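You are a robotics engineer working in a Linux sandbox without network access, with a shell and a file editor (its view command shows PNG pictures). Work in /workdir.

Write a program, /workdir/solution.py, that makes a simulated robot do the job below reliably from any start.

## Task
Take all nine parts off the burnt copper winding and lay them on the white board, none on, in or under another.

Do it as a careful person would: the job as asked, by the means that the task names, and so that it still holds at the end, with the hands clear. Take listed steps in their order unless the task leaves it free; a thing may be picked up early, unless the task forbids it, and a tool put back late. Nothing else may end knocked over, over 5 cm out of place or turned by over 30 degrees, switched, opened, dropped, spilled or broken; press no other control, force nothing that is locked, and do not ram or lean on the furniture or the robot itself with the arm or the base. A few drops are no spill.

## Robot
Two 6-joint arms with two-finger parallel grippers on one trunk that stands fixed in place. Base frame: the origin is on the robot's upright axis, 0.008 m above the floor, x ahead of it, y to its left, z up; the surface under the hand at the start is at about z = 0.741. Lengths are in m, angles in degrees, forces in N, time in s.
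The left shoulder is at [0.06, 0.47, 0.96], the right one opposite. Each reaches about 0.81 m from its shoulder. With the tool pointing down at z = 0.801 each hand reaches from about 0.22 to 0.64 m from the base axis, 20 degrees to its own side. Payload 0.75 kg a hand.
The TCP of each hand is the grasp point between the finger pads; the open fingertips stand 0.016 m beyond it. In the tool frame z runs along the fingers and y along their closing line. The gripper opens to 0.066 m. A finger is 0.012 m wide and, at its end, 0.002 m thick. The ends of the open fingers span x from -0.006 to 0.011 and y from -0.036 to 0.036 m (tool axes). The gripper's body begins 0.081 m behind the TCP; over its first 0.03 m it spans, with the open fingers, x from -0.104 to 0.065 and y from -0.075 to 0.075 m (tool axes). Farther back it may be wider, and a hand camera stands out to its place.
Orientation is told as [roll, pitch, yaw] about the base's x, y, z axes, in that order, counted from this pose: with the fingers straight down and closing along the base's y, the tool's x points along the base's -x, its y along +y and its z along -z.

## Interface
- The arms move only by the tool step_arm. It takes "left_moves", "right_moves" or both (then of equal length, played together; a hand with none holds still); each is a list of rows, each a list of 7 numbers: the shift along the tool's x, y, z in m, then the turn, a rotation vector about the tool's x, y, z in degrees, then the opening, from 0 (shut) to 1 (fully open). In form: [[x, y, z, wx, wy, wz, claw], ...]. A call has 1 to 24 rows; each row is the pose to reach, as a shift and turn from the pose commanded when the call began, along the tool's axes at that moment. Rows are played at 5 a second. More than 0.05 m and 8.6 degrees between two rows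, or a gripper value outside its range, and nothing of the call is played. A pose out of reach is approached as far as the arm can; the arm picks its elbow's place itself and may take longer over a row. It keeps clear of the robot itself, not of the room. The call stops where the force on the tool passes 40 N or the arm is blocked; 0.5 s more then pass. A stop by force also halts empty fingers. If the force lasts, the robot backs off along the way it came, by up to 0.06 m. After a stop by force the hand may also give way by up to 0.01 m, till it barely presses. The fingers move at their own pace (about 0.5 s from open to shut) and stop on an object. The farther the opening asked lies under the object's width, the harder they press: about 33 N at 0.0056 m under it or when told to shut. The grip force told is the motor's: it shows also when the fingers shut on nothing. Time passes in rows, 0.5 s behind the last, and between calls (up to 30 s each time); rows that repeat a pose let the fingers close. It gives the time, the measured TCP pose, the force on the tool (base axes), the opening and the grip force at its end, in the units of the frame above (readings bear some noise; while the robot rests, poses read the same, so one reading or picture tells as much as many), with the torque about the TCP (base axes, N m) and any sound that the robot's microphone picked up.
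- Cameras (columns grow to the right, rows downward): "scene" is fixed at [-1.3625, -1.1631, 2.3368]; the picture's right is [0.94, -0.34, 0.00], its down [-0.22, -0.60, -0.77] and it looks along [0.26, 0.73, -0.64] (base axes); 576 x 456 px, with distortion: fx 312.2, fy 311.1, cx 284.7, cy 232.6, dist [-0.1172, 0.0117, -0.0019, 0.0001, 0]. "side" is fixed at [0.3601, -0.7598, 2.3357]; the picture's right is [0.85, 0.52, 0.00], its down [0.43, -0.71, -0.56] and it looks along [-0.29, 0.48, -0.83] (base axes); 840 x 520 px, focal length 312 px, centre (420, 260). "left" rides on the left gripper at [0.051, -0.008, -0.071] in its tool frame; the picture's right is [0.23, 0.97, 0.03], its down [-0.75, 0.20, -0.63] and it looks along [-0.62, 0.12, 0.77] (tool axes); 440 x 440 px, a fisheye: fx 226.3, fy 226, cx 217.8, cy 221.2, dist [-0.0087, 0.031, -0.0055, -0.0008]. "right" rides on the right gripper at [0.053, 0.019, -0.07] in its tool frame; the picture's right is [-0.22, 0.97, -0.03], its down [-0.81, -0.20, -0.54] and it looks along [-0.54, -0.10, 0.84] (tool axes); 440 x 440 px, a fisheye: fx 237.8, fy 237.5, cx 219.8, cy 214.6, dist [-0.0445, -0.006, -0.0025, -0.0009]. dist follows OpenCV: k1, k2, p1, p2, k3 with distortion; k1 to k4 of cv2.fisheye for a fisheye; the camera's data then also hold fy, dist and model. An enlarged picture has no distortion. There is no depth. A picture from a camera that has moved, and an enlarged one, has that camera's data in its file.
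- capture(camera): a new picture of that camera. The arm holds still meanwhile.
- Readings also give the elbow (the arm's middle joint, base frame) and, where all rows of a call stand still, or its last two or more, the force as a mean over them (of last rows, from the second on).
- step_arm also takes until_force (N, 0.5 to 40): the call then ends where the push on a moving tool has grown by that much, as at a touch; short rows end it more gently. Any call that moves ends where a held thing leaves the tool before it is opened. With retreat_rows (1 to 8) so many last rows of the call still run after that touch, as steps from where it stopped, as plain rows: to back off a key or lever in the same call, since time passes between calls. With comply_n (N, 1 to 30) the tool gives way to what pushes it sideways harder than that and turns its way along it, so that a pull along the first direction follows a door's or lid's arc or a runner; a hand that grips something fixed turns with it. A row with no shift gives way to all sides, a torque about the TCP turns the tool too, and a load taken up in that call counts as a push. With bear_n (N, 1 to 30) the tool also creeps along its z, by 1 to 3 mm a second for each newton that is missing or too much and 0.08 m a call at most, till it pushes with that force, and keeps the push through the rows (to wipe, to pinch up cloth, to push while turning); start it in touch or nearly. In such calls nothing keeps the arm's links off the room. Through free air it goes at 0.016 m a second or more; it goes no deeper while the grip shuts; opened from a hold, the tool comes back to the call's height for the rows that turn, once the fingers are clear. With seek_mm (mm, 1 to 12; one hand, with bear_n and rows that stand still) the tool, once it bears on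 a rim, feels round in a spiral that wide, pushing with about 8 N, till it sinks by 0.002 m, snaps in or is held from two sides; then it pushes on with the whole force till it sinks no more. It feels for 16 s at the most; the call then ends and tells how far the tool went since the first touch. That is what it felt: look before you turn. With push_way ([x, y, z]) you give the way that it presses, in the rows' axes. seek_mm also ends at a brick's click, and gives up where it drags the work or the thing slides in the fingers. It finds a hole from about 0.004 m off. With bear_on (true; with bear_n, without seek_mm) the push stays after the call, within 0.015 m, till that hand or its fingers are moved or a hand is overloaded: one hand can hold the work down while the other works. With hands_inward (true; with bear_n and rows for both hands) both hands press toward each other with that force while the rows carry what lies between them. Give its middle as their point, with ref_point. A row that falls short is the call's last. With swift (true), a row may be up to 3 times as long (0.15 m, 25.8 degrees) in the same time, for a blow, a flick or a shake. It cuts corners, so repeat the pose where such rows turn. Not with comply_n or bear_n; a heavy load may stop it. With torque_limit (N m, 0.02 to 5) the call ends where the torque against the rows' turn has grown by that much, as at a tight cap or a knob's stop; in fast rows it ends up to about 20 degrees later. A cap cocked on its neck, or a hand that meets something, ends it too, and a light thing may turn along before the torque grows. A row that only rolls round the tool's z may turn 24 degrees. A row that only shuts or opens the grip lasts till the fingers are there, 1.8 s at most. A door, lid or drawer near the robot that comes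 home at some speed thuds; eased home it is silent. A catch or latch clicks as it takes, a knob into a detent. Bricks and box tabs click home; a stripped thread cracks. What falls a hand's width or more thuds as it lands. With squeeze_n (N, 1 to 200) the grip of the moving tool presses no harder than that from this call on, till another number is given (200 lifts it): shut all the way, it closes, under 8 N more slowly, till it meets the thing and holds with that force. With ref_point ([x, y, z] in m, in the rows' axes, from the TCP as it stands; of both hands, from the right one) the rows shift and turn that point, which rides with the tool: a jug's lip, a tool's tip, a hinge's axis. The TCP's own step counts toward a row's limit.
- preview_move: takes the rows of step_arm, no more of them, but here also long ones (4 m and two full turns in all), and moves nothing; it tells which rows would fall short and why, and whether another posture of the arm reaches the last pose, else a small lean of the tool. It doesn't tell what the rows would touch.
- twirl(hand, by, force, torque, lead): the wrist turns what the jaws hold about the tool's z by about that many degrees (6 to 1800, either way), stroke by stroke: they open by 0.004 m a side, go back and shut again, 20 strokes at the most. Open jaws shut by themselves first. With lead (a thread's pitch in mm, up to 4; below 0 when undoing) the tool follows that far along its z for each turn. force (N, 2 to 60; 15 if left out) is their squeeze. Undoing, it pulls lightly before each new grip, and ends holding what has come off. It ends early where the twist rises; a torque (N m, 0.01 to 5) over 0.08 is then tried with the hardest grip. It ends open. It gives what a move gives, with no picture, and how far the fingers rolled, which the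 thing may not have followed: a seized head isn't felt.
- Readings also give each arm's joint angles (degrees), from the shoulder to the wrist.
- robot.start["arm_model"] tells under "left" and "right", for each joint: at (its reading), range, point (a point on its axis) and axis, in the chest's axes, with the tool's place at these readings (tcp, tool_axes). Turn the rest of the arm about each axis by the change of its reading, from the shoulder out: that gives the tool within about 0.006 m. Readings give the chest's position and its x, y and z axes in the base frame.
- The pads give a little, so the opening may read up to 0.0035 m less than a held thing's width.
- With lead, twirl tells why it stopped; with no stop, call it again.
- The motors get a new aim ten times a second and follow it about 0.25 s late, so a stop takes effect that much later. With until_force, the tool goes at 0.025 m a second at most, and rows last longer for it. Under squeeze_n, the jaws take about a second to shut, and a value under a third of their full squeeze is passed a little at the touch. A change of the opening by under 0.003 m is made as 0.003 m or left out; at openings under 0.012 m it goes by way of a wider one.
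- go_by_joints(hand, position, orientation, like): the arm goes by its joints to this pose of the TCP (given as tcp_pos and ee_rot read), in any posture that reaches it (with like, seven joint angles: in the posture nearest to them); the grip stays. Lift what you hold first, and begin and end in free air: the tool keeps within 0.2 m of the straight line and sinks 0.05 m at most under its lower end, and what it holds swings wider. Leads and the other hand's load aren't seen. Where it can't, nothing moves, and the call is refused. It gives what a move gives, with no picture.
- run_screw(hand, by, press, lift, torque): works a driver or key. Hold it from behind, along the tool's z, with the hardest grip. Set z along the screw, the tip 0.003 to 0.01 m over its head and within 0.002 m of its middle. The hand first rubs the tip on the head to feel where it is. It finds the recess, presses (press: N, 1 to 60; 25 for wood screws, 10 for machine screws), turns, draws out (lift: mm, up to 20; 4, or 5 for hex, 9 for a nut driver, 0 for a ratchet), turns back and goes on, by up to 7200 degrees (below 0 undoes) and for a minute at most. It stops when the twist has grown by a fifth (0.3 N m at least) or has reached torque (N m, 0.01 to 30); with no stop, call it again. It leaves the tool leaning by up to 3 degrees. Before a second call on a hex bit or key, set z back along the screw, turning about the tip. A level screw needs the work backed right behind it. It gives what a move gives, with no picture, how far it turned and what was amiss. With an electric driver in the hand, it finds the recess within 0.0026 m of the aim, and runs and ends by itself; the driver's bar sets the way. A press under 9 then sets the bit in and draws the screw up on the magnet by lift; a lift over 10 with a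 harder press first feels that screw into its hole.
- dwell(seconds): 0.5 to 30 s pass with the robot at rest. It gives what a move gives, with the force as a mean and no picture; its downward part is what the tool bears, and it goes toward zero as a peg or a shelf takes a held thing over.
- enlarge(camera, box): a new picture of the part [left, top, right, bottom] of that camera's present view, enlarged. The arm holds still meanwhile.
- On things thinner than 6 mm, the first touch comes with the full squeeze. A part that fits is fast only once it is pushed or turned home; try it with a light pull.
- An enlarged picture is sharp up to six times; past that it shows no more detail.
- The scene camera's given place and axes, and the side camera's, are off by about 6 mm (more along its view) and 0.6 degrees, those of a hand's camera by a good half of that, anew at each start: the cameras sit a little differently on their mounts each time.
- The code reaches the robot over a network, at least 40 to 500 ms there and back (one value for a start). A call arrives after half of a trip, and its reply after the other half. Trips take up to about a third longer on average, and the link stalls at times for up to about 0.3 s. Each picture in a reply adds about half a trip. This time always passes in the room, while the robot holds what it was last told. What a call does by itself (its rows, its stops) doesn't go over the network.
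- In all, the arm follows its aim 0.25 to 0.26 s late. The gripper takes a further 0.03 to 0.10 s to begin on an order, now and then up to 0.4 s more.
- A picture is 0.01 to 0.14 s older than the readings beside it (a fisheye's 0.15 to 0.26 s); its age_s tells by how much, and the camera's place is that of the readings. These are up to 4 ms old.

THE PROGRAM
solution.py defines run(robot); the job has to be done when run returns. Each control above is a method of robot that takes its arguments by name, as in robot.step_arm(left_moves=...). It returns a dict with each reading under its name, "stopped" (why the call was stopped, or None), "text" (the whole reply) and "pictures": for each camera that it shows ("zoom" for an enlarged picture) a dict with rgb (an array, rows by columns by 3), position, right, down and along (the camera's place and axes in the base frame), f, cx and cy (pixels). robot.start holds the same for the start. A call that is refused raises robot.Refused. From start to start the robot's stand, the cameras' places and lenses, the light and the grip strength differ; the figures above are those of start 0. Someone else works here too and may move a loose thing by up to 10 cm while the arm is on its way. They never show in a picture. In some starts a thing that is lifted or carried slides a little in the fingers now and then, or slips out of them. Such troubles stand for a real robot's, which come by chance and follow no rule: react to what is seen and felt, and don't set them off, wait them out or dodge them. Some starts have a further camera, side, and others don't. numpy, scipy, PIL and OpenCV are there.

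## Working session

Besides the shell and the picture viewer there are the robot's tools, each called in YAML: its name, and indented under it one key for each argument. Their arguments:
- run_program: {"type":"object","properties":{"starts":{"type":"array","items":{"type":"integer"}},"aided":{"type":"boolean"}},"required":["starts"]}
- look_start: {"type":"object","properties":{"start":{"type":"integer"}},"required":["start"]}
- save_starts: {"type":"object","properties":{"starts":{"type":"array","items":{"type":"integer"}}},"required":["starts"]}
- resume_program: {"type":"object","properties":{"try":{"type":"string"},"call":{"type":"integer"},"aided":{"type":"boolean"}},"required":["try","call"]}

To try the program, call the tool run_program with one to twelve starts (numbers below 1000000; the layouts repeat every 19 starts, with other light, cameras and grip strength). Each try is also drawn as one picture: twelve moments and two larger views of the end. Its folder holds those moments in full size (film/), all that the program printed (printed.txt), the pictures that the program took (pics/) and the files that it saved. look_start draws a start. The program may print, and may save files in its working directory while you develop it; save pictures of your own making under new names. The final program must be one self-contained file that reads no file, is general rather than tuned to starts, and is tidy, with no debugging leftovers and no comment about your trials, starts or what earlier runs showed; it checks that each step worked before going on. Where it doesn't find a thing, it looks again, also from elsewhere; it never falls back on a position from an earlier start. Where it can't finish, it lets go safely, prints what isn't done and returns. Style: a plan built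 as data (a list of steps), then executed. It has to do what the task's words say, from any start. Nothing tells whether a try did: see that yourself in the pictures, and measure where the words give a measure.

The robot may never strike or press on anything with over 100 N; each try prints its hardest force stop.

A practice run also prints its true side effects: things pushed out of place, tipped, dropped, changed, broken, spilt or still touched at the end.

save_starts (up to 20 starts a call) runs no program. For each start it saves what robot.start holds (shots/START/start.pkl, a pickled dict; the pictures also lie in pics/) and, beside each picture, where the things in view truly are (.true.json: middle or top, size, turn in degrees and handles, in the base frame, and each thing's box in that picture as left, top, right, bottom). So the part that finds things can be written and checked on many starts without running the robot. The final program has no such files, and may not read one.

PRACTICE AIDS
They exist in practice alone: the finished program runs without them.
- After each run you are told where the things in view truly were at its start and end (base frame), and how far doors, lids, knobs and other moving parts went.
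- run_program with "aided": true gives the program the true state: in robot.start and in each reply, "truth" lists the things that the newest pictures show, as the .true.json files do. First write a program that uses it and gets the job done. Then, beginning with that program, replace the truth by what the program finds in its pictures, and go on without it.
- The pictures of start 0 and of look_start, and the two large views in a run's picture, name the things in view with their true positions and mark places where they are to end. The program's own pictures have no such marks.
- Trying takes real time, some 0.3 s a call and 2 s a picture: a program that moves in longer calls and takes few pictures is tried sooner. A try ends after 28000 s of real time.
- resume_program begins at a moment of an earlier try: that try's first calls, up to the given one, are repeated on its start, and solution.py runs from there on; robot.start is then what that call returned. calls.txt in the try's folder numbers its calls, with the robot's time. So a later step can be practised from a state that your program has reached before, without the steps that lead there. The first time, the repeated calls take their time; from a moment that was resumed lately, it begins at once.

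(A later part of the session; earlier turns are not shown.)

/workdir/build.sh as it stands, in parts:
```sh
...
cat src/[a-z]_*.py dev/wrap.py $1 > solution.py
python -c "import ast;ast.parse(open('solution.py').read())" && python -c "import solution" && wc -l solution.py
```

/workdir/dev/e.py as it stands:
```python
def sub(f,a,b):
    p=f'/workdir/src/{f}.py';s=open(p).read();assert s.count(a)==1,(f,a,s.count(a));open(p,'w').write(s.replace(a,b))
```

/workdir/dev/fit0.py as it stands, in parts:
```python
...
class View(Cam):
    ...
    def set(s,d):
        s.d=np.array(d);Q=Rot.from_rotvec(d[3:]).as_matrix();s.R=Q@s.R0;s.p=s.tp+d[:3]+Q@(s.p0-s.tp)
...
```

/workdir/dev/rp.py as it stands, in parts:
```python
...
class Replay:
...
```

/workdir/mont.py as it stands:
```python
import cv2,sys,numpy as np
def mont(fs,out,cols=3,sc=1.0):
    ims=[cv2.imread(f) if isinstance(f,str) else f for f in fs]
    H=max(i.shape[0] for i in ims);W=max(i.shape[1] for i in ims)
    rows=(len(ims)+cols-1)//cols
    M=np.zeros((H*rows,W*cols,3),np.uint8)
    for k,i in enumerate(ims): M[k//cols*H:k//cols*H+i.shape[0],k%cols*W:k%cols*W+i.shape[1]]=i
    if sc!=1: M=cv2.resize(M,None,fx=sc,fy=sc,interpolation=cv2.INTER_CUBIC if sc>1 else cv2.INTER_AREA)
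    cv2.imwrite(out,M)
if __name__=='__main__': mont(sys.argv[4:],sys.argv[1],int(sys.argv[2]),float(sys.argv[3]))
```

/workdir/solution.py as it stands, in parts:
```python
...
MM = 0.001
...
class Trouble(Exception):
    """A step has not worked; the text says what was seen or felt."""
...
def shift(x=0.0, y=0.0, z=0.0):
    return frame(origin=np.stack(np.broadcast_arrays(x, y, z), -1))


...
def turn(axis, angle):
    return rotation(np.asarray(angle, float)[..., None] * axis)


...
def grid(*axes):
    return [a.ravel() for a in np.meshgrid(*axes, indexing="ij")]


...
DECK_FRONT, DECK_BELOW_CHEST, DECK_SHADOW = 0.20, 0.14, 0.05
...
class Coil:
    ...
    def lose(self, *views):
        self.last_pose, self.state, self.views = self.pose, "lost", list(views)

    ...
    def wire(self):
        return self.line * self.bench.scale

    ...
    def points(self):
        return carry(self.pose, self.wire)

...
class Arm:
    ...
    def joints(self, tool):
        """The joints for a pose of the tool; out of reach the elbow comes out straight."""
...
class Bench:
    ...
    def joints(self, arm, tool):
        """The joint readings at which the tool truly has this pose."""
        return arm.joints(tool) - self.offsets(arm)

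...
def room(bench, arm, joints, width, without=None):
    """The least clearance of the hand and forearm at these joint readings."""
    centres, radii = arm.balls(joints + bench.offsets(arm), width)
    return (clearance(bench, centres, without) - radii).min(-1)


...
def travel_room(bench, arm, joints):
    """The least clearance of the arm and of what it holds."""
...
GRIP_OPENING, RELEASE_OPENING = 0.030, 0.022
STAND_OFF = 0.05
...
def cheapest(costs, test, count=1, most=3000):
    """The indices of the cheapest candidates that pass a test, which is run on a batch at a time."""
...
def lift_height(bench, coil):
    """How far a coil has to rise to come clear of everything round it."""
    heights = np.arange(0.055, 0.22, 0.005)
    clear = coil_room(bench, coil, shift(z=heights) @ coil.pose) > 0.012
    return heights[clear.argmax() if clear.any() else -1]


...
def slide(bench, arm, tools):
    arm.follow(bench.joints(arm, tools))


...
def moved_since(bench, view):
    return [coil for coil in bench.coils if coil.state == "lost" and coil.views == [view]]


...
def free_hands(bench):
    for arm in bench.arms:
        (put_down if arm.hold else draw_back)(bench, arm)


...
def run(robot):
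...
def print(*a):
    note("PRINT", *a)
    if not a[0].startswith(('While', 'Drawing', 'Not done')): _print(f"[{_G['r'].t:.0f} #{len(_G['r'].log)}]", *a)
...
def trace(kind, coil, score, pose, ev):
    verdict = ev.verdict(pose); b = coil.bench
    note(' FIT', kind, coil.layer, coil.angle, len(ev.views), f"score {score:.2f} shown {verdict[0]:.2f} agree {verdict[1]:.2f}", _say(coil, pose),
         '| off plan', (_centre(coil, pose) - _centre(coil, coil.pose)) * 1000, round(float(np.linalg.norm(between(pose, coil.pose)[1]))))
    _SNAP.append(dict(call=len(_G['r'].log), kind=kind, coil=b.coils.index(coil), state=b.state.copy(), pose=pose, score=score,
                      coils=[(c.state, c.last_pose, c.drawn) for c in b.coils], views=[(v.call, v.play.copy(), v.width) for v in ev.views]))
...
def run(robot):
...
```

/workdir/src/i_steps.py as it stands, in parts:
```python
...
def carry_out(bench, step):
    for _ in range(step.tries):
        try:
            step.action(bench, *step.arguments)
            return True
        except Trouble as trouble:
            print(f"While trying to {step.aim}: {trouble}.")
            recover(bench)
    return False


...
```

run_program:
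  starts: [20,21,22,23,24,25,26,27,28,29,30,31]

```text
start 20: the program ran to its end; ended at 890 s after 433 calls; force stops 0; side effects: none; picture: runs/010_start20/film.png
truly, at the start (base frame, m): white board top [0.465, -0.253, 0.746], turned -92.0 degrees; lower burnt coil middle [0.5, 0.162, 0.837], turned 58.0 degrees; lower burnt coil middle [0.423, 0.166, 0.837], turned 118.0 degrees; lower burnt coil middle [0.383, 0.101, 0.837], turned 178.0 degrees; lower burnt coil middle [0.418, 0.033, 0.837], turned -122.0 degrees; lower burnt coil middle [0.495, 0.03, 0.837], turned -62.0 degrees; upper burnt coil middle [0.462, 0.164, 0.85], turned 88.0 degrees; upper burnt coil middle [0.403, 0.133, 0.85], turned 148.0 degrees; upper burnt coil middle [0.4, 0.067, 0.85], turned -152.0 degrees; upper burnt coil middle [0.456, 0.032, 0.85], turned -92.0 degrees; red plug middle [0.383, 0.348, 0.743], turned 177.0 degrees; green plug middle [0.343, 0.35, 0.743], turned 177.0 degrees; black plug middle [0.423, 0.347, 0.743], turned 177.0 degrees; blue plug middle [0.303, 0.351, 0.743], turned 177.0 degrees; yellow plug middle [0.463, 0.345, 0.743], turned 177.0 degrees
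truly, at the end (base frame, m): white board top [0.465, -0.253, 0.746], turned -92.0 degrees; lower burnt coil middle [0.456, -0.295, 0.751], turned -3.0 degrees; lower burnt coil middle [0.459, -0.199, 0.751], turned -3.0 degrees; lower burnt coil middle [0.336, -0.26, 0.751], turned -4.0 degrees; lower burnt coil middle [0.34, -0.139, 0.763], turned -93.0 degrees; lower burnt coil middle [0.332, -0.366, 0.751], turned -93.0 degrees; upper burnt coil middle [0.591, -0.212, 0.753], turned -1.0 degrees; upper burnt coil middle [0.45, -0.383, 0.753], turned 177.0 degrees; upper burnt coil middle [0.588, -0.299, 0.753], turned -2.0 degrees; upper burnt coil middle [0.588, -0.388, 0.753], turned -2.0 degrees
[890 #433] All nine coils lie apart on the board.

start 21: the program ran to its end; ended at 753 s after 382 calls; force stops 0; side effects: none; picture: runs/010_start21/film.png
truly, at the start (base frame, m): white board top [0.439, -0.179, 0.75], turned -84.0 degrees; lower burnt coil middle [0.414, 0.234, 0.837], turned 66.0 degrees; lower burnt coil middle [0.342, 0.226, 0.837], turned 126.0 degrees; lower burnt coil middle [0.312, 0.16, 0.837], turned -174.0 degrees; lower burnt coil middle [0.354, 0.101, 0.837], turned -114.0 degrees; lower burnt coil middle [0.427, 0.108, 0.837], turned -54.0 degrees; upper burnt coil middle [0.378, 0.23, 0.849], turned 96.0 degrees; upper burnt coil middle [0.327, 0.193, 0.849], turned 156.0 degrees; upper burnt coil middle [0.333, 0.13, 0.849], turned -144.0 degrees; upper burnt coil middle [0.391, 0.104, 0.849], turned -84.0 degrees; black plug middle [0.314, 0.408, 0.747], turned -175.0 degrees; yellow plug middle [0.353, 0.412, 0.747], turned -175.0 degrees; red plug middle [0.274, 0.404, 0.747], turned -175.0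 degrees; green plug middle [0.234, 0.4, 0.747], turned -175.0 degrees; blue plug middle [0.194, 0.396, 0.747], turned -175.0 degrees
truly, at the end (base frame, m): white board top [0.439, -0.179, 0.75], turned -84.0 degrees; lower burnt coil middle [0.582, -0.121, 0.755], turned 6.0 degrees; lower burnt coil middle [0.467, -0.132, 0.755], turned 6.0 degrees; lower burnt coil middle [0.534, -0.039, 0.755], turned 9.0 degrees; lower burnt coil middle [0.319, -0.099, 0.755], turned 97.0 degrees; lower burnt coil middle [0.305, -0.312, 0.755], turned -85.0 degrees; upper burnt coil middle [0.428, -0.223, 0.757], turned -174.0 degrees; upper burnt coil middle [0.424, -0.314, 0.757], turned -173.0 degrees; upper burnt coil middle [0.566, -0.212, 0.757], turned 5.0 degrees; upper burnt coil middle [0.559, -0.297, 0.755], turned 5.0 degrees; black plug middle [0.314, 0.408, 0.747], turned -175.0 degrees; yellow plug middle [0.353, 0.412, 0.747], turned -175.0 degrees; red plug middle [0.274, 0.404, 0.747], turned -175.0 degrees; green plug middle [0.234, 0.4, 0.747], turned -175.0 degrees; blue plug middle [0.194, 0.396, 0.747], turned -175.0 degrees
[753 #382] All nine coils lie apart on the board.

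start 22: the program ran to its end; ended at 853 s after 402 calls; force stops 0; side effects: none; picture: runs/010_start22/film.png
truly, at the start (base frame, m): white board top [0.385, -0.113, 0.754], turned -92.0 degrees; lower burnt coil middle [0.421, 0.302, 0.847], turned 58.0 degrees; lower burnt coil middle [0.343, 0.306, 0.847], turned 118.0 degrees; lower burnt coil middle [0.302, 0.24, 0.847], turned 178.0 degrees; lower burnt coil middle [0.338, 0.172, 0.847], turned -122.0 degrees; lower burnt coil middle [0.415, 0.169, 0.847], turned -62.0 degrees; upper burnt coil middle [0.382, 0.304, 0.86], turned 88.0 degrees; upper burnt coil middle [0.323, 0.273, 0.86], turned 148.0 degrees; upper burnt coil middle [0.32, 0.206, 0.86], turned -152.0 degrees; upper burnt coil middle [0.377, 0.17, 0.86], turned -92.0 degrees; wing nut middle [0.216, -0.638, 0.905], turned -92.0 degrees; pump inlet cover middle [0.213, -0.707, 0.909], turned -92.0 degrees; leaflet middle [0.5, -0.748, 0.878], turned -92.0 degrees; red plug middle [0.303, 0.488, 0.751], turned 177.0 degrees; black plug middle [0.343, 0.486, 0.751], turned 177.0 degrees; green plug middle [0.263, 0.489, 0.751], turned 177.0 degrees
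truly, at the end (base frame, m): white board top [0.385, -0.113, 0.754], turned -92.0 degrees; lower burnt coil middle [0.514, -0.073, 0.759], turned 178.0 degrees; lower burnt coil middle [0.241, -0.22, 0.759], turned 87.0 degrees; lower burnt coil middle [0.526, 0.01, 0.759], turned 180.0 degrees; lower burnt coil middle [0.257, -0.018, 0.759], turned 87.0 degrees; lower burnt coil middle [0.389, -0.07, 0.759], turned 178.0 degrees; upper burnt coil middle [0.366, -0.155, 0.759], turned -3.0 degrees; upper burnt coil middle [0.356, -0.244, 0.762], turned 177.0 degrees; upper burnt coil middle [0.507, -0.162, 0.759], turned 178.0 degrees; upper burnt coil middle [0.501, -0.249, 0.759], turned 178.0 degrees
[853 #402] All nine coils lie apart on the board.

start 23: the program ran to its end; ended at 759 s after 397 calls; force stops 0; side effects: none; picture: runs/010_start23/film.png
truly, at the start (base frame, m): white board top [0.463, -0.214, 0.757], turned -84.0 degrees; lower burnt coil middle [0.438, 0.203, 0.85], turned 66.0 degrees; lower burnt coil middle [0.36, 0.195, 0.85], turned 126.0 degrees; lower burnt coil middle [0.329, 0.124, 0.85], turned -174.0 degrees; lower burnt coil middle [0.374, 0.061, 0.85], turned -114.0 degrees; lower burnt coil middle [0.452, 0.069, 0.85], turned -54.0 degrees; upper burnt coil middle [0.399, 0.199, 0.864], turned 96.0 degrees; upper burnt coil middle [0.345, 0.16, 0.864], turned 156.0 degrees; upper burnt coil middle [0.352, 0.093, 0.864], turned -144.0 degrees; upper burnt coil middle [0.413, 0.065, 0.864], turned -84.0 degrees; red plug middle [0.295, 0.369, 0.754], turned -174.0 degrees; green plug middle [0.255, 0.365, 0.754], turned -174.0 degrees; black plug middle [0.334, 0.373, 0.754], turned -174.0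 degrees; blue plug middle [0.215, 0.361, 0.754], turned -174.0 degrees; yellow plug middle [0.374, 0.377, 0.754], turned -174.0 degrees
truly, at the end (base frame, m): white board top [0.463, -0.214, 0.757], turned -84.0 degrees; lower burnt coil middle [0.596, -0.149, 0.762], turned 5.0 degrees; lower burnt coil middle [0.32, -0.259, 0.762], turned -86.0 degrees; lower burnt coil middle [0.576, -0.064, 0.762], turned 5.0 degrees; lower burnt coil middle [0.321, -0.115, 0.762], turned 95.0 degrees; lower burnt coil middle [0.473, -0.168, 0.762], turned 6.0 degrees; upper burnt coil middle [0.446, -0.262, 0.765], turned -174.0 degrees; upper burnt coil middle [0.429, -0.352, 0.765], turned 7.0 degrees; upper burnt coil middle [0.586, -0.243, 0.765], turned 7.0 degrees; upper burnt coil middle [0.588, -0.337, 0.762], turned 5.0 degrees
[759 #397] All nine coils lie apart on the board.

start 24: the program ran to its end; ended at 731 s after 386 calls; force stops 0; side effects: none; picture: runs/010_start24/film.png
truly, at the start (base frame, m): white board top [0.357, -0.139, 0.747], turned -93.0 degrees; lower burnt coil middle [0.394, 0.268, 0.827], turned 57.0 degrees; lower burnt coil middle [0.326, 0.272, 0.827], turned 117.0 degrees; lower burnt coil middle [0.289, 0.215, 0.827], turned 177.0 degrees; lower burnt coil middle [0.319, 0.154, 0.827], turned -123.0 degrees; lower burnt coil middle [0.387, 0.151, 0.827], turned -63.0 degrees; upper burnt coil middle [0.36, 0.27, 0.839], turned 87.0 degrees; upper burnt coil middle [0.308, 0.244, 0.839], turned 147.0 degrees; upper burnt coil middle [0.304, 0.185, 0.839], turned -153.0 degrees; upper burnt coil middle [0.353, 0.152, 0.839], turned -93.0 degrees; yellow plug middle [0.365, 0.458, 0.744],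 turned 176.0 degrees; black plug middle [0.325, 0.46, 0.744], turned 176.0 degrees; red plug middle [0.285, 0.463, 0.744], turned 176.0 degrees; green plug middle [0.245, 0.465, 0.744], turned 176.0 degrees; blue plug middle [0.205, 0.467, 0.744], turned 176.0 degrees
truly, at the end (base frame, m): white board top [0.357, -0.139, 0.747], turned -93.0 degrees; lower burnt coil middle [0.501, -0.111, 0.751], turned 175.0 degrees; lower burnt coil middle [0.256, -0.179, 0.751], turned 89.0 degrees; lower burnt coil middle [0.499, -0.019, 0.751], turned -2.0 degrees; lower burnt coil middle [0.274, -0.037, 0.751], turned 72.0 degrees; lower burnt coil middle [0.369, -0.121, 0.751], turned 176.0 degrees; upper burnt coil middle [0.36, -0.199, 0.751], turned 176.0 degrees; upper burnt coil middle [0.489, -0.195, 0.754], turned -4.0 degrees; upper burnt coil middle [0.343, -0.278, 0.751], turned 178.0 degrees; upper burnt coil middle [0.48, -0.283, 0.754], turned -2.0 degrees
[731 #386] All nine coils lie apart on the board.

start 25: the program ran to its end; ended at 945 s after 422 calls; force stops 0; side effects: none; picture: runs/010_start25/film.png
truly, at the start (base frame, m): white board top [0.521, -0.239, 0.745], turned -87.0 degrees; lower burnt coil middle [0.519, 0.18, 0.84], turned 63.0 degrees; lower burnt coil middle [0.44, 0.176, 0.84], turned 123.0 degrees; lower burnt coil middle [0.404, 0.105, 0.84], turned -177.0 degrees; lower burnt coil middle [0.447, 0.039, 0.84], turned -117.0 degrees; lower burnt coil middle [0.526, 0.043, 0.84], turned -57.0 degrees; upper burnt coil middle [0.479, 0.178, 0.854], turned 93.0 degrees; upper burnt coil middle [0.422, 0.14, 0.854], turned 153.0 degrees; upper burnt coil middle [0.425, 0.072, 0.854],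 turned -147.0 degrees; upper burnt coil middle [0.486, 0.041, 0.854], turned -87.0 degrees; blue plug middle [0.305, 0.347, 0.742], turned -178.0 degrees; green plug middle [0.345, 0.349, 0.742], turned -178.0 degrees; red plug middle [0.385, 0.351, 0.742], turned -178.0 degrees; black plug middle [0.424, 0.353, 0.742], turned -178.0 degrees; yellow plug middle [0.464, 0.356, 0.742], turned -178.0 degrees
truly, at the end (base frame, m): white board top [0.521, -0.239, 0.745], turned -87.0 degrees; lower burnt coil middle [0.654, -0.192, 0.751], turned 2.0 degrees; lower burnt coil middle [0.529, -0.187, 0.751], turned 3.0 degrees; lower burnt coil middle [0.397, -0.192, 0.751], turned 5.0 degrees; lower burnt coil middle [0.641, -0.096, 0.763], turned -177.0 degrees; lower burnt coil middle [0.373, -0.368, 0.751], turned -87.0 degrees; upper burnt coil middle [0.484, -0.283, 0.753], turned 4.0 degrees; upper burnt coil middle [0.497, -0.371, 0.753], turned -176.0 degrees; upper burnt coil middle [0.636, -0.278, 0.753], turned 3.0 degrees; upper burnt coil middle [0.644, -0.368, 0.753], turned 3.0 degrees; green plug middle [0.345, 0.349, 0.742], turned -178.0 degrees; blue plug middle [0.305, 0.347, 0.742], turned -178.0 degrees; red plug middle [0.385, 0.351, 0.742], turned -178.0 degrees; black plug middle [0.424, 0.353, 0.742], turned -178.0 degrees; yellow plug middle [0.464, 0.356, 0.742], turned -178.0 degrees
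[944 #422] All nine coils lie apart on the board.

start 26: the program ran to its end; ended at 821 s after 394 calls; force stops 0; side effects: none; picture: runs/010_start26/film.png
truly, at the start (base frame, m): white board top [0.446, -0.218, 0.757], turned -93.0 degrees; lower burnt coil middle [0.487, 0.193, 0.843], turned 57.0 degrees; lower burnt coil middle [0.415, 0.198, 0.843], turned 117.0 degrees; lower burnt coil middle [0.375, 0.137, 0.843], turned 177.0 degrees; lower burnt coil middle [0.407, 0.073, 0.843], turned -123.0 degrees; lower burnt coil middle [0.479, 0.068, 0.843], turned -63.0 degrees; upper burnt coil middle [0.451, 0.195, 0.856], turned 87.0 degrees; upper burnt coil middle [0.395, 0.168, 0.856], turned 147.0 degrees; upper burnt coil middle [0.391, 0.105, 0.856], turned -153.0 degrees; upper burnt coil middle [0.443, 0.071, 0.856], turned -93.0 degrees; red plug middle [0.376, 0.385, 0.754], turned 176.0 degrees; green plug middle [0.336, 0.387, 0.754], turned 176.0 degrees; black plug middle [0.416, 0.382, 0.754], turned 176.0 degrees; blue plug middle [0.296, 0.39, 0.754], turned 176.0 degrees; yellow plug middle [0.456, 0.38, 0.754], turned 176.0 degrees
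truly, at the end (base frame, m): white board top [0.446, -0.218, 0.757], turned -93.0 degrees; lower burnt coil middle [0.441, -0.26, 0.762], turned 175.0 degrees; lower burnt coil middle [0.449, -0.174, 0.762], turned -4.0 degrees; lower burnt coil middle [0.595, -0.095, 0.762], turned -1.0 degrees; lower burnt coil middle [0.319, -0.137, 0.762], turned 85.0 degrees; lower burnt coil middle [0.311, -0.33, 0.762], turned -93.0 degrees; upper burnt coil middle [0.572, -0.188, 0.765], turned -4.0 degrees; upper burnt coil middle [0.416, -0.347, 0.765], turned -3.0 degrees; upper burnt coil middle [0.567, -0.279, 0.765], turned -6.0 degrees; upper burnt coil middle [0.566, -0.366, 0.762], turned -4.0 degrees
[821 #394] All nine coils lie apart on the board.

start 27: the program ran to its end; ended at 725 s after 386 calls; force stops 0; side effects: none; picture: runs/010_start27/film.png
truly, at the start (base frame, m): white board top [0.419, -0.069, 0.741], turned -86.0 degrees; lower burnt coil middle [0.406, 0.344, 0.827], turned 64.0 degrees; lower burnt coil middle [0.333, 0.339, 0.827], turned 124.0 degrees; lower burnt coil middle [0.301, 0.274, 0.827], turned -176.0 degrees; lower burnt coil middle [0.342, 0.214, 0.827], turned -116.0 degrees; lower burnt coil middle [0.414, 0.219, 0.827], turned -56.0 degrees; upper burnt coil middle [0.369, 0.342, 0.84], turned 94.0 degrees; upper burnt coil middle [0.317, 0.307, 0.84], turned 154.0 degrees; upper burnt coil middle [0.322, 0.244, 0.84], turned -146.0 degrees; upper burnt coil middle [0.378, 0.216, 0.84], turned -86.0 degrees; black plug middle [0.31, 0.522, 0.738], turned -176.0 degrees; red plug middle [0.27, 0.519, 0.738], turned -176.0 degrees; yellow plug middle [0.35, 0.525, 0.738], turned -176.0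 degrees; green plug middle [0.231, 0.516, 0.738], turned -176.0 degrees; blue plug middle [0.191, 0.514, 0.738], turned -176.0 degrees
truly, at the end (base frame, m): white board top [0.419, -0.069, 0.741], turned -86.0 degrees; lower burnt coil middle [0.571, -0.008, 0.746], turned 94.0 degrees; lower burnt coil middle [0.47, -0.023, 0.746], turned -174.0 degrees; lower burnt coil middle [0.359, -0.027, 0.746], turned 4.0 degrees; lower burnt coil middle [0.455, 0.068, 0.746], turned -178.0 degrees; lower burnt coil middle [0.281, -0.197, 0.746], turned -86.0 degrees; upper burnt coil middle [0.385, -0.115, 0.746], turned 4.0 degrees; upper burnt coil middle [0.407, -0.203, 0.746], turned 13.0 degrees; upper burnt coil middle [0.532, -0.114, 0.746], turned -172.0 degrees; upper burnt coil middle [0.548, -0.194, 0.748], turned 3.0 degrees
[725 #386] All nine coils lie apart on the board.

start 28: the program ran to its end; ended at 897 s after 391 calls; force stops 0; side effects: none; picture: runs/010_start28/film.png
truly, at the start (base frame, m): white board top [0.436, -0.095, 0.742], turned -89.0 degrees; lower burnt coil middle [0.441, 0.318, 0.828], turned 61.0 degrees; lower burnt coil middle [0.369, 0.316, 0.828], turned 121.0 degrees; lower burnt coil middle [0.334, 0.252, 0.828], turned -179.0 degrees; lower burnt coil middle [0.372, 0.19, 0.828], turned -119.0 degrees; lower burnt coil middle [0.445, 0.192, 0.828], turned -59.0 degrees; upper burnt coil middle [0.405, 0.317, 0.841], turned 91.0 degrees; upper burnt coil middle [0.352, 0.284, 0.841], turned 151.0 degrees; upper burnt coil middle [0.353, 0.221, 0.841], turned -149.0 degrees; upper burnt coil middle [0.408, 0.191, 0.841], turned -89.0 degrees; red plug middle [0.314, 0.499, 0.739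], turned -179.0 degrees; green plug middle [0.275, 0.498, 0.739], turned -179.0 degrees; black plug middle [0.354, 0.5, 0.739], turned -179.0 degrees; blue plug middle [0.235, 0.497, 0.739], turned -179.0 degrees; yellow plug middle [0.394, 0.501, 0.739], turned -179.0 degrees
truly, at the end (base frame, m): white board top [0.436, -0.095, 0.742], turned -89.0 degrees; lower burnt coil middle [0.291, -0.23, 0.747], turned -179.0 degrees; lower burnt coil middle [0.456, -0.049, 0.747], turned 4.0 degrees; lower burnt coil middle [0.292, -0.141, 0.747], turned 180.0 degrees; lower burnt coil middle [0.316, -0.002, 0.747], turned 91.0 degrees; lower burnt coil middle [0.576, -0.045, 0.747], turned -178.0 degrees; upper burnt coil middle [0.423, -0.146, 0.747], turned 2.0 degrees; upper burnt coil middle [0.42, -0.232, 0.749], turned -3.0 degrees; upper burnt coil middle [0.562, -0.135, 0.747], turned -179.0 degrees; upper burnt coil middle [0.564, -0.223, 0.749], turned -1.0 degrees; red plug middle [0.314, 0.499, 0.739], turned -179.0 degrees; black plug middle [0.354, 0.5, 0.739], turned -179.0 degrees; green plug middle [0.275, 0.498, 0.739], turned -179.0 degrees; yellow plug middle [0.394, 0.501, 0.739], turned -179.0 degrees; blue plug middle [0.235, 0.497, 0.739], turned -179.0 degrees
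[896 #391] All nine coils lie apart on the board.

start 29: the program ran to its end; ended at 807 s after 392 calls; force stops 0; side effects: none; picture: runs/010_start29/film.png
truly, at the start (base frame, m): white board top [0.405, -0.159, 0.749], turned -91.0 degrees; lower burnt coil middle [0.428, 0.25, 0.831], turned 59.0 degrees; lower burnt coil middle [0.359, 0.252, 0.831], turned 119.0 degrees; lower burnt coil middle [0.324, 0.193, 0.831], turned 179.0 degrees; lower burnt coil middle [0.357, 0.133, 0.831], turned -121.0 degrees; lower burnt coil middle [0.425, 0.131, 0.831], turned -61.0 degrees; upper burnt coil middle [0.394, 0.251, 0.843], turned 89.0 degrees; upper burnt coil middle [0.341, 0.222, 0.843], turned 149.0 degrees; upper burnt coil middle [0.34, 0.163, 0.843], turned -151.0 degrees; upper burnt coil middle [0.391, 0.132, 0.843], turned -91.0 degrees; yellow plug middle [0.392, 0.438, 0.746], turned 178.0 degrees; black plug middle [0.352, 0.439, 0.746], turned 178.0 degrees; red plug middle [0.312, 0.44, 0.746], turned 178.0 degrees; green plug middle [0.272, 0.441, 0.746], turned 178.0 degrees; blue plug middle [0.232, 0.442, 0.746], turned 178.0 degrees
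truly, at the end (base frame, m): white board top [0.405, -0.159, 0.749], turned -91.0 degrees; lower burnt coil middle [0.288, -0.283, 0.754], turned -92.0 degrees; lower burnt coil middle [0.436, -0.132, 0.754], turned -179.0 degrees; lower burnt coil middle [0.56, -0.04, 0.754], turned 177.0 degrees; lower burnt coil middle [0.301, -0.083, 0.754], turned 89.0 degrees; lower burnt coil middle [0.55, -0.128, 0.754], turned -2.0 degrees; upper burnt coil middle [0.402, -0.219, 0.754], turned -1.0 degrees; upper burnt coil middle [0.537, -0.216, 0.756], turned -1.0 degrees; upper burnt coil middle [0.399, -0.299, 0.754], turned 179.0 degrees; upper burnt coil middle [0.539, -0.299, 0.754], turned -1.0 degrees
[806 #392] All nine coils lie apart on the board.

start 30: the program ran to its end; ended at 746 s after 385 calls; force stops 0; side effects: none; picture: runs/010_start30/film.png
truly, at the start (base frame, m): white board top [0.434, -0.184, 0.758], turned -92.0 degrees; lower burnt coil middle [0.463, 0.23, 0.848], turned 58.0 degrees; lower burnt coil middle [0.388, 0.232, 0.848], turned 118.0 degrees; lower burnt coil middle [0.349, 0.169, 0.848], turned 178.0 degrees; lower burnt coil middle [0.384, 0.103, 0.848], turned -122.0 degrees; lower burnt coil middle [0.459, 0.1, 0.848], turned -62.0 degrees; upper burnt coil middle [0.426, 0.231, 0.861], turned 88.0 degrees; upper burnt coil middle [0.368, 0.201, 0.861], turned 148.0 degrees; upper burnt coil middle [0.367, 0.136, 0.861], turned -152.0 degrees; upper burnt coil middle [0.422, 0.101, 0.861], turned -92.0 degrees; green plug middle [0.305, 0.417, 0.755], turned 178.0 degrees; blue plug middle [0.265, 0.418, 0.755], turned 178.0 degrees; red plug middle [0.345, 0.416, 0.755], turned 178.0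 degrees
truly, at the end (base frame, m): white board top [0.434, -0.184, 0.758], turned -92.0 degrees; lower burnt coil middle [0.426, -0.229, 0.763], turned -2.0 degrees; lower burnt coil middle [0.427, -0.142, 0.763], turned 178.0 degrees; lower burnt coil middle [0.581, -0.055, 0.763], turned -1.0 degrees; lower burnt coil middle [0.306, -0.15, 0.763], turned 87.0 degrees; lower burnt coil middle [0.291, -0.297, 0.763], turned -92.0 degrees; upper burnt coil middle [0.559, -0.144, 0.766], turned -3.0 degrees; upper burnt coil middle [0.409, -0.316, 0.766], turned 178.0 degrees; upper burnt coil middle [0.556, -0.229, 0.766], turned -2.0 degrees; upper burnt coil middle [0.555, -0.315, 0.763], turned -1.0 degrees
[746 #385] All nine coils lie apart on the board.

start 31: the program ran to its end; ended at 725 s after 383 calls; force stops 0; side effects: none; picture: runs/010_start31/film.png
truly, at the start (base frame, m): white board top [0.418, -0.319, 0.758], turned -96.0 degrees; lower burnt coil middle [0.48, 0.092, 0.847], turned 54.0 degrees; lower burnt coil middle [0.405, 0.1, 0.847], turned 114.0 degrees; lower burnt coil middle [0.361, 0.039, 0.847], turned 174.0 degrees; lower burnt coil middle [0.391, -0.029, 0.847], turned -126.0 degrees; lower burnt coil middle [0.466, -0.037, 0.847], turned -66.0 degrees; upper burnt coil middle [0.442, 0.096, 0.86], turned 84.0 degrees; upper burnt coil middle [0.383, 0.07, 0.86], turned 144.0 degrees; upper burnt coil middle [0.376, 0.005, 0.86], turned -156.0 degrees; upper burnt coil middle [0.428, -0.033, 0.86], turned -96.0 degrees; green plug middle [0.337, 0.291, 0.755], turned 173.0 degrees; red plug middle [0.377, 0.286, 0.755], turned 173.0 degrees; blue plug middle [0.297, 0.295, 0.755], turned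 173.0 degrees; black plug middle [0.416, 0.282, 0.755], turned 173.0 degrees; yellow plug middle [0.456, 0.278, 0.755], turned 173.0 degrees
truly, at the end (base frame, m): white board top [0.418, -0.319, 0.758], turned -96.0 degrees; lower burnt coil middle [0.562, -0.288, 0.784], turned 175.0 degrees; lower burnt coil middle [0.452, -0.278, 0.763], turned -8.0 degrees; lower burnt coil middle [0.575, -0.203, 0.763], turned -6.0 degrees; lower burnt coil middle [0.32, -0.222, 0.774], turned 99.0 degrees; lower burnt coil middle [0.268, -0.415, 0.774], turned -97.0 degrees; upper burnt coil middle [0.397, -0.358, 0.763], turned -7.0 degrees; upper burnt coil middle [0.384, -0.447, 0.763], turned -6.0 degrees; upper burnt coil middle [0.536, -0.378, 0.765], turned -6.0 degrees; upper burnt coil middle [0.528, -0.464, 0.765], turned -4.0 degrees; blue plug middle [0.297, 0.295, 0.755], turned 173.0 degrees; green plug middle [0.337, 0.291, 0.755], turned 173.0 degrees; red plug middle [0.377, 0.286, 0.755], turned 173.0 degrees; black plug middle [0.416, 0.282, 0.755], turned 173.0 degrees; yellow plug middle [0.456, 0.278, 0.755], turned 173.0 degrees
[725 #383] All nine coils lie apart on the board.
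```

```bash
cd /workdir; grep PRINT runs/010_start*/trace.txt | grep -v 'All nine' | sed 's/runs.010_//; s/.trace.txt//; s/While trying to //' | cut -c1-170; grep -c 'lay.slide . 2[0-9] \|lay.slide . 16 ' runs/010_start*/trace.txt | sed 's/runs.010_start//; s/.trace.txt//' | tr '\n' ' '; grep 'FIT gone' runs/010_start*/trace.txt | sed 's/runs.010_//; s/.trace.txt//; s/  */ /g' | cut -c1-190
cat > dev/ends.py <<'E'
import sys,glob,os,cv2,numpy as np
sys.path.insert(0,'/workdir')
from mont import mont
ims=[]
for d in sorted(glob.glob(f'runs/{sys.argv[1]}*'),key=lambda d:int(d.split('start')[1])):
    fs=sorted(glob.glob(d+'/pics/*.png'),key=lambda f:int(os.path.basename(f).split('_')[0]))
    im=cv2.imread(fs[-int(sys.argv[2]) if len(sys.argv)>2 else -3]);cv2.putText(im,d.split('_')[1],(5,20),0,.7,(0,255,255),2);ims.append(im)
mont(ims,'tmp/m.png',4)
E
python dev/ends.py 010
```

```text
start20:[ 191.6 #101] PRINT tidy the board: the upper coil from 210 degrees is no longer where it was.
start27:[ 204.0 #100] PRINT tidy the board: stopped in row 6 (right hand): the held thing left the tool; the commanded pose is now the measured one.
start28:[ 330.7 #140] PRINT tidy the board: the upper coil from 150 degrees is no longer where it was.
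start31:[ 712.1 #377] PRINT check the board: not all coils lay well, so the board needs another look.
20:1 21:1 22:0 23:0 24:0 25:0 26:0 27:1 28:1 29:1 30:0 31:2 start20:[ 191.6 #101] FIT gone upper 210 1 score 0.00 shown 0.79 agree 0.17 c [ 370.3 -297.7 755.3] dir 132 tilt 90 face 1.00 | off plan [0. 0. 0.] 0
start28:[ 330.7 #140] FIT gone upper 150 1 score 0.00 shown 0.92 agree 0.05 c [425. -71. 753.5] dir 92 tilt 90 face 1.00 | off plan [0. 0. 0.] 0
```

View /workdir/tmp/m.png

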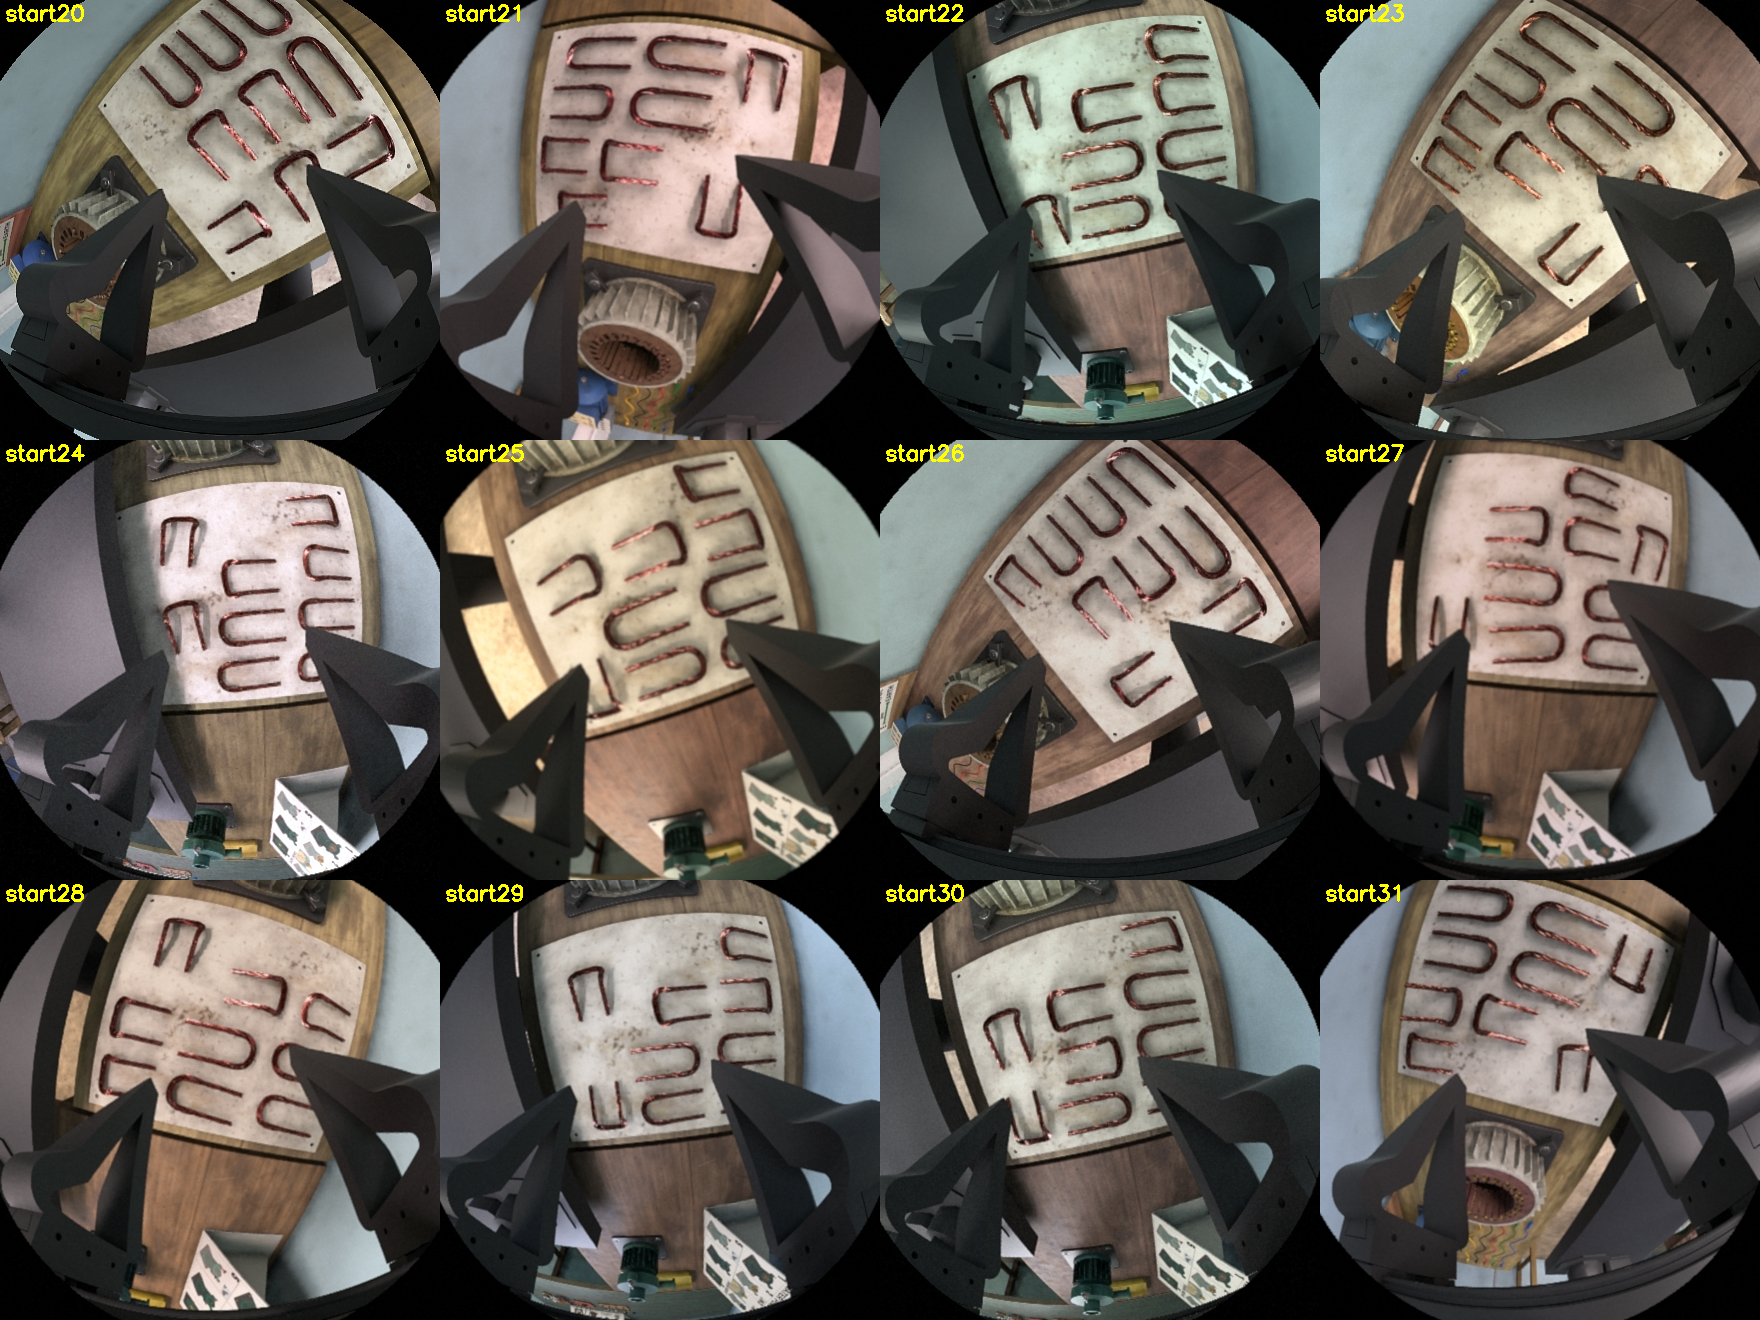

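```bash
cd /workdir && python - <<'E'
import sys;sys.path.insert(0,'dev')
from e import sub
sub('i_steps','not all coils lay well, so the board needs another look','not all coils were seen to lie well, so the board needs another look')
sub('i_steps','''def free_hands(bench):
''','''def free_hands(bench):
    """Leaves both hands empty and in free air."""
''')
sub('h_plan','''    setbacks: int = 0
''','''    setbacks: int = 0  # troubles met since it was gripped
''')
sub('g_coils','''    """Tells whether the pictures show at least this share of a lying coil, about where it was.
    If so its pose is refined; if not it counts as lost."""''','''    """Refines a lying coil's pose if the pictures show at least this share of it about where it was;
    otherwise it counts as lost."""''')
sub('g_coils','''        coil.lose(*views)
    return coil.state == "lying"
''','''        coil.lose(*views)
''')
E
cat > final.sh <<'E'
#!/bin/bash
cd /workdir
cat src/[a-z]_*.py | grep -v '^ *trace(' | python -c "
import sys,re
open('solution.py','w').write(re.sub(r'\n{4,}','\n\n\n',sys.stdin.read()).rstrip()+'\n')"
python -c "import solution" && wc -l solution.py
E
chmod +x final.sh; ./final.sh
python - <<'E'
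import ast,re,builtins
s=open('/workdir/solution.py').read();t=ast.parse(s)
defs=set()
for n in ast.walk(t):
    if isinstance(n,(ast.FunctionDef,ast.ClassDef)):defs.add(n.name)
    if isinstance(n,ast.Name) and isinstance(n.ctx,ast.Store):defs.add(n.id)
    if isinstance(n,ast.arg):defs.add(n.arg)
    if isinstance(n,ast.alias):defs.add(n.asname or n.name)
    if isinstance(n,ast.ExceptHandler) and n.name:defs.add(n.name)
    if isinstance(n,ast.Attribute) and isinstance(n.ctx,ast.Store):defs.add(n.attr)
loads={n.id for n in ast.walk(t) if isinstance(n,ast.Name) and isinstance(n.ctx,ast.Load)}
attrs={n.attr for n in ast.walk(t) if isinstance(n,ast.Attribute) and isinstance(n.ctx,ast.Load)}
print('unused',defs-loads-attrs);print('undefined',loads-defs-set(dir(builtins)))
for f in ast.walk(t):
    if isinstance(f,ast.FunctionDef):
        st={n.id for n in ast.walk(f) if isinstance(n,ast.Name) and isinstance(n.ctx,ast.Store)}|{a.arg for a in f.args.args}
        ld={n.id for n in ast.walk(f) if isinstance(n,ast.Name) and isinstance(n.ctx,ast.Load)}
        if st-ld-{'_','self'}:print(f.name,st-ld-{'_','self'})
print([ (i+1,len(l)) for i,l in enumerate(s.split('\n')) if len(l)>122])
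E
grep -n -i 'trace\|debug\|truth\|open(\|pickle\|start [0-9]\|todo\|print(' solution.py; sed -n '/^def pick/,/^def let_go/p' solution.py | head -50
```

```text
1666 solution.py
unused {'run', '__str__', '__init__', '_'}
undefined set()
[(620, 123), (1186, 123), (1238, 125), (1311, 131)]
1554:            print(f"Drawing the {arm.side} hand back: {trouble}.")
1650:            print(f"While trying to {step.aim}: {trouble}.")
1659:            print(f"Could not {step.aim}.")
1664:        print(f"Not done: {coil} does not lie free on the board (it is {coil.state}).")
1666:        print("All nine coils lie apart on the board.")
def pick(bench, coil):
    """Grips a coil and lifts it clear; gives the arm that holds it."""
    coil.tries += 1
    arm, hold = plan_transfer(bench, coil)
    arm.opening = GRIP_OPENING
    go(bench, arm, bench.joints(arm, coil.pose @ hold.grip @ shift(z=-STAND_OFF)))
    view = look(bench, arm)
    if coil.state == "lying":
        confirm(bench, coil, [view], 0.3)
    for other in moved_since(bench, view):
        raise Trouble(f"{other} is no longer where it was")

    tool = coil.pose @ hold.grip @ inverse(nudge(view.play))
    slide(bench, arm, tool @ shift(z=-MM * np.array([42, 33, 27, 25])))
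    arm.settle(tolerance=2 * MM)
    coil.failed_grips.append((arm.side, hold.grip))
    height = lift_height(bench, coil)
    speeds = np.r_[np.full(11, 4), np.full(20, 10)] if coil.state == "seated" else np.r_[3, 6, np.full(25, 10)]
    rises = MM * np.cumsum(speeds)
    coil.lose()
    slide(bench, arm, tool @ shift(z=-MM * np.array([19, 12, 6, 2, 0])))
    arm.settle(tolerance=1.5 * MM)
    if arm.pressing:
        tool = shift(z=max(arm.held_up, 0) + MM) @ tool
        slide(bench, arm, tool[None])
    arm.set_opening(0)
    if not grips_wire(arm, coil):
        raise Trouble(f"the fingers shut to {arm.width / MM:.0f} mm, which is not the wire of {coil}")

    coil.state, arm.hold = "held", hold
    try:
        slide(bench, arm, shift(z=np.r_[rises[rises < height], height]) @ tool)
        if not grips_wire(arm, coil) or place(bench.tool(arm))[2] < place(tool)[2] + height - 0.018:
            raise Trouble(f"{coil} has not come up with the hand")
    finally:
        coil.drawn |= place(bench.tool(arm))[2] > place(coil.seat @ hold.grip)[2] + 0.9 * LEG_DEPTH * bench.scale
    coil.failed_grips = []
    return arm


def hover(bench, arm):
    """Brings the held coil over a place that a new picture shows to be free; gives the way down."""
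    hold, coil = arm.hold, arm.hold.coil
    for _ in range(4):
        laying = plan_laying(bench, arm, hold, places(bench, coil, hold.close))
        laying = laying or plan_laying(bench, arm, hold, places(bench, coil, not hold.close))
        if not laying:
            raise Trouble(f"no free place for {coil} is in reach")
        go(bench, arm, bench.joints(arm, laying.path[0]))
        view = look(bench, arm)
```

```bash
cd /workdir && awk 'length>120 {print NR": "$0}' solution.py
```

```text
620:         seen &= points[..., 0] + ray[..., 0] * np.clip((self.deck_top - points[..., 2]) / climb, 0, 1) > DECK_FRONT + 0.008
1186:     slant, bearing, roll, factor = grid(np.arange(0, 51, 10), np.arange(0, 360, 30), np.arange(0, 360, 30), (1, 1.25, 1.5))
1216:     bars = frame(np.stack([along, across, np.cross(along, across)], -1), coil.wire[index]) @ turn(X, roll) @ turn(Y, tilt)
1229:         costs += np.where(fitting > 0, (8 * MM / depth) ** 2, np.inf) + ((torque[:, 0] / (0.06, 0.015, 0.04)) ** 2).sum(1)
1238:     stages = [tools, tools @ shift(z=-STAND_OFF / 3), tools @ shift(z=-STAND_OFF), shift(z=lift_height(bench, coil)) @ tools]
1311:         for index in cheapest(total, lambda batch: room(bench, arm, joints[:, batch], RELEASE_OPENING, coil).min(0) > 0, most=600):
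1523:         slide(bench, arm, max(ways, key=lambda way: travel_room(bench, arm, bench.joints(arm, way)).clip(None, 0).sum()))
```

```bash
cd /workdir && python - <<'E'
import sys;sys.path.insert(0,'dev')
from e import sub
sub('d_vision','''        seen &= points[..., 0] + ray[..., 0] * np.clip((self.deck_top - points[..., 2]) / climb, 0, 1) > DECK_FRONT + 0.008
''','''        to_deck = np.clip((self.deck_top - points[..., 2]) / climb, 0, 1)
        seen &= points[..., 0] + ray[..., 0] * to_deck > DECK_FRONT + 0.008
''')
sub('h_plan','''    slant, bearing, roll, factor = grid(np.arange(0, 51, 10), np.arange(0, 360, 30), np.arange(0, 360, 30), (1, 1.25, 1.5))
''','''    circle = np.arange(0, 360, 30)
    slant, bearing, roll, factor = grid(np.arange(0, 51, 10), circle, circle, (1, 1.25, 1.5))
''')
sub('h_plan','''coil.wire[index]) @ turn(X, roll) @ turn(Y, tilt)
''','''coil.wire[index])
    bars = bars @ turn(X, roll) @ turn(Y, tilt)
''')
sub('h_plan','''** 2, np.inf) + ((torque[:, 0]''','''** 2, np.inf)
        costs += ((torque[:, 0]''')
sub('h_plan','''    stages = [tools, tools @ shift(z=-STAND_OFF / 3), tools @ shift(z=-STAND_OFF), shift(z=lift_height(bench, coil)) @ tools]
''','''    stages = [tools, tools @ shift(z=-STAND_OFF / 3), tools @ shift(z=-STAND_OFF),
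              shift(z=lift_height(bench, coil)) @ tools]
''')
sub('h_plan','''        for index in cheapest(total, lambda batch: room(bench, arm, joints[:, batch], RELEASE_OPENING, coil).min(0) > 0, most=600):
''','''
        def clear(batch):
            return room(bench, arm, joints[:, batch], RELEASE_OPENING, coil).min(0) > 0

        for index in cheapest(total, clear, most=600):
''')
sub('i_steps','''        slide(bench, arm, max(ways, key=lambda way: travel_room(bench, arm, bench.joints(arm, way)).clip(None, 0).sum()))
''','''        freest = max(ways, key=lambda way: travel_room(bench, arm, bench.joints(arm, way)).clip(None, 0).sum())
        slide(bench, arm, freest)
''')
sub('i_steps','''    for other in moved_since(bench, view):
        raise Trouble(f"{other} is no longer where it was")
''','''    moved = moved_since(bench, view)
    if moved:
        raise Trouble(f"{moved[0]} is no longer where it was")
''')
sub('i_steps','''    coil.failed_grips.append((arm.side, hold.grip))
    height''','''    height''')
sub('i_steps','''    rises = MM * np.cumsum(speeds)
    coil.lose()
''','''    rises = MM * np.cumsum(speeds)
    # Until the coil has come up, the grip counts as failed and the coil as disturbed.
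    coil.failed_grips.append((arm.side, hold.grip))
    coil.lose()
''')
E
./final.sh && cd dev && python - <<'E'
from rp import *
os.chdir('/workdir')
import solution
r=Replay('runs/010_start27');solution.run(r);print(r.i,len(r.log))
E
cp /workdir/solution.py /workdir/tmp/final_a.py
```

```text
1678 solution.py
While trying to tidy the board: stopped in row 6 (right hand): the held thing left the tool; the commanded pose is now the measured one.
All nine coils lie apart on the board.
386 386
```

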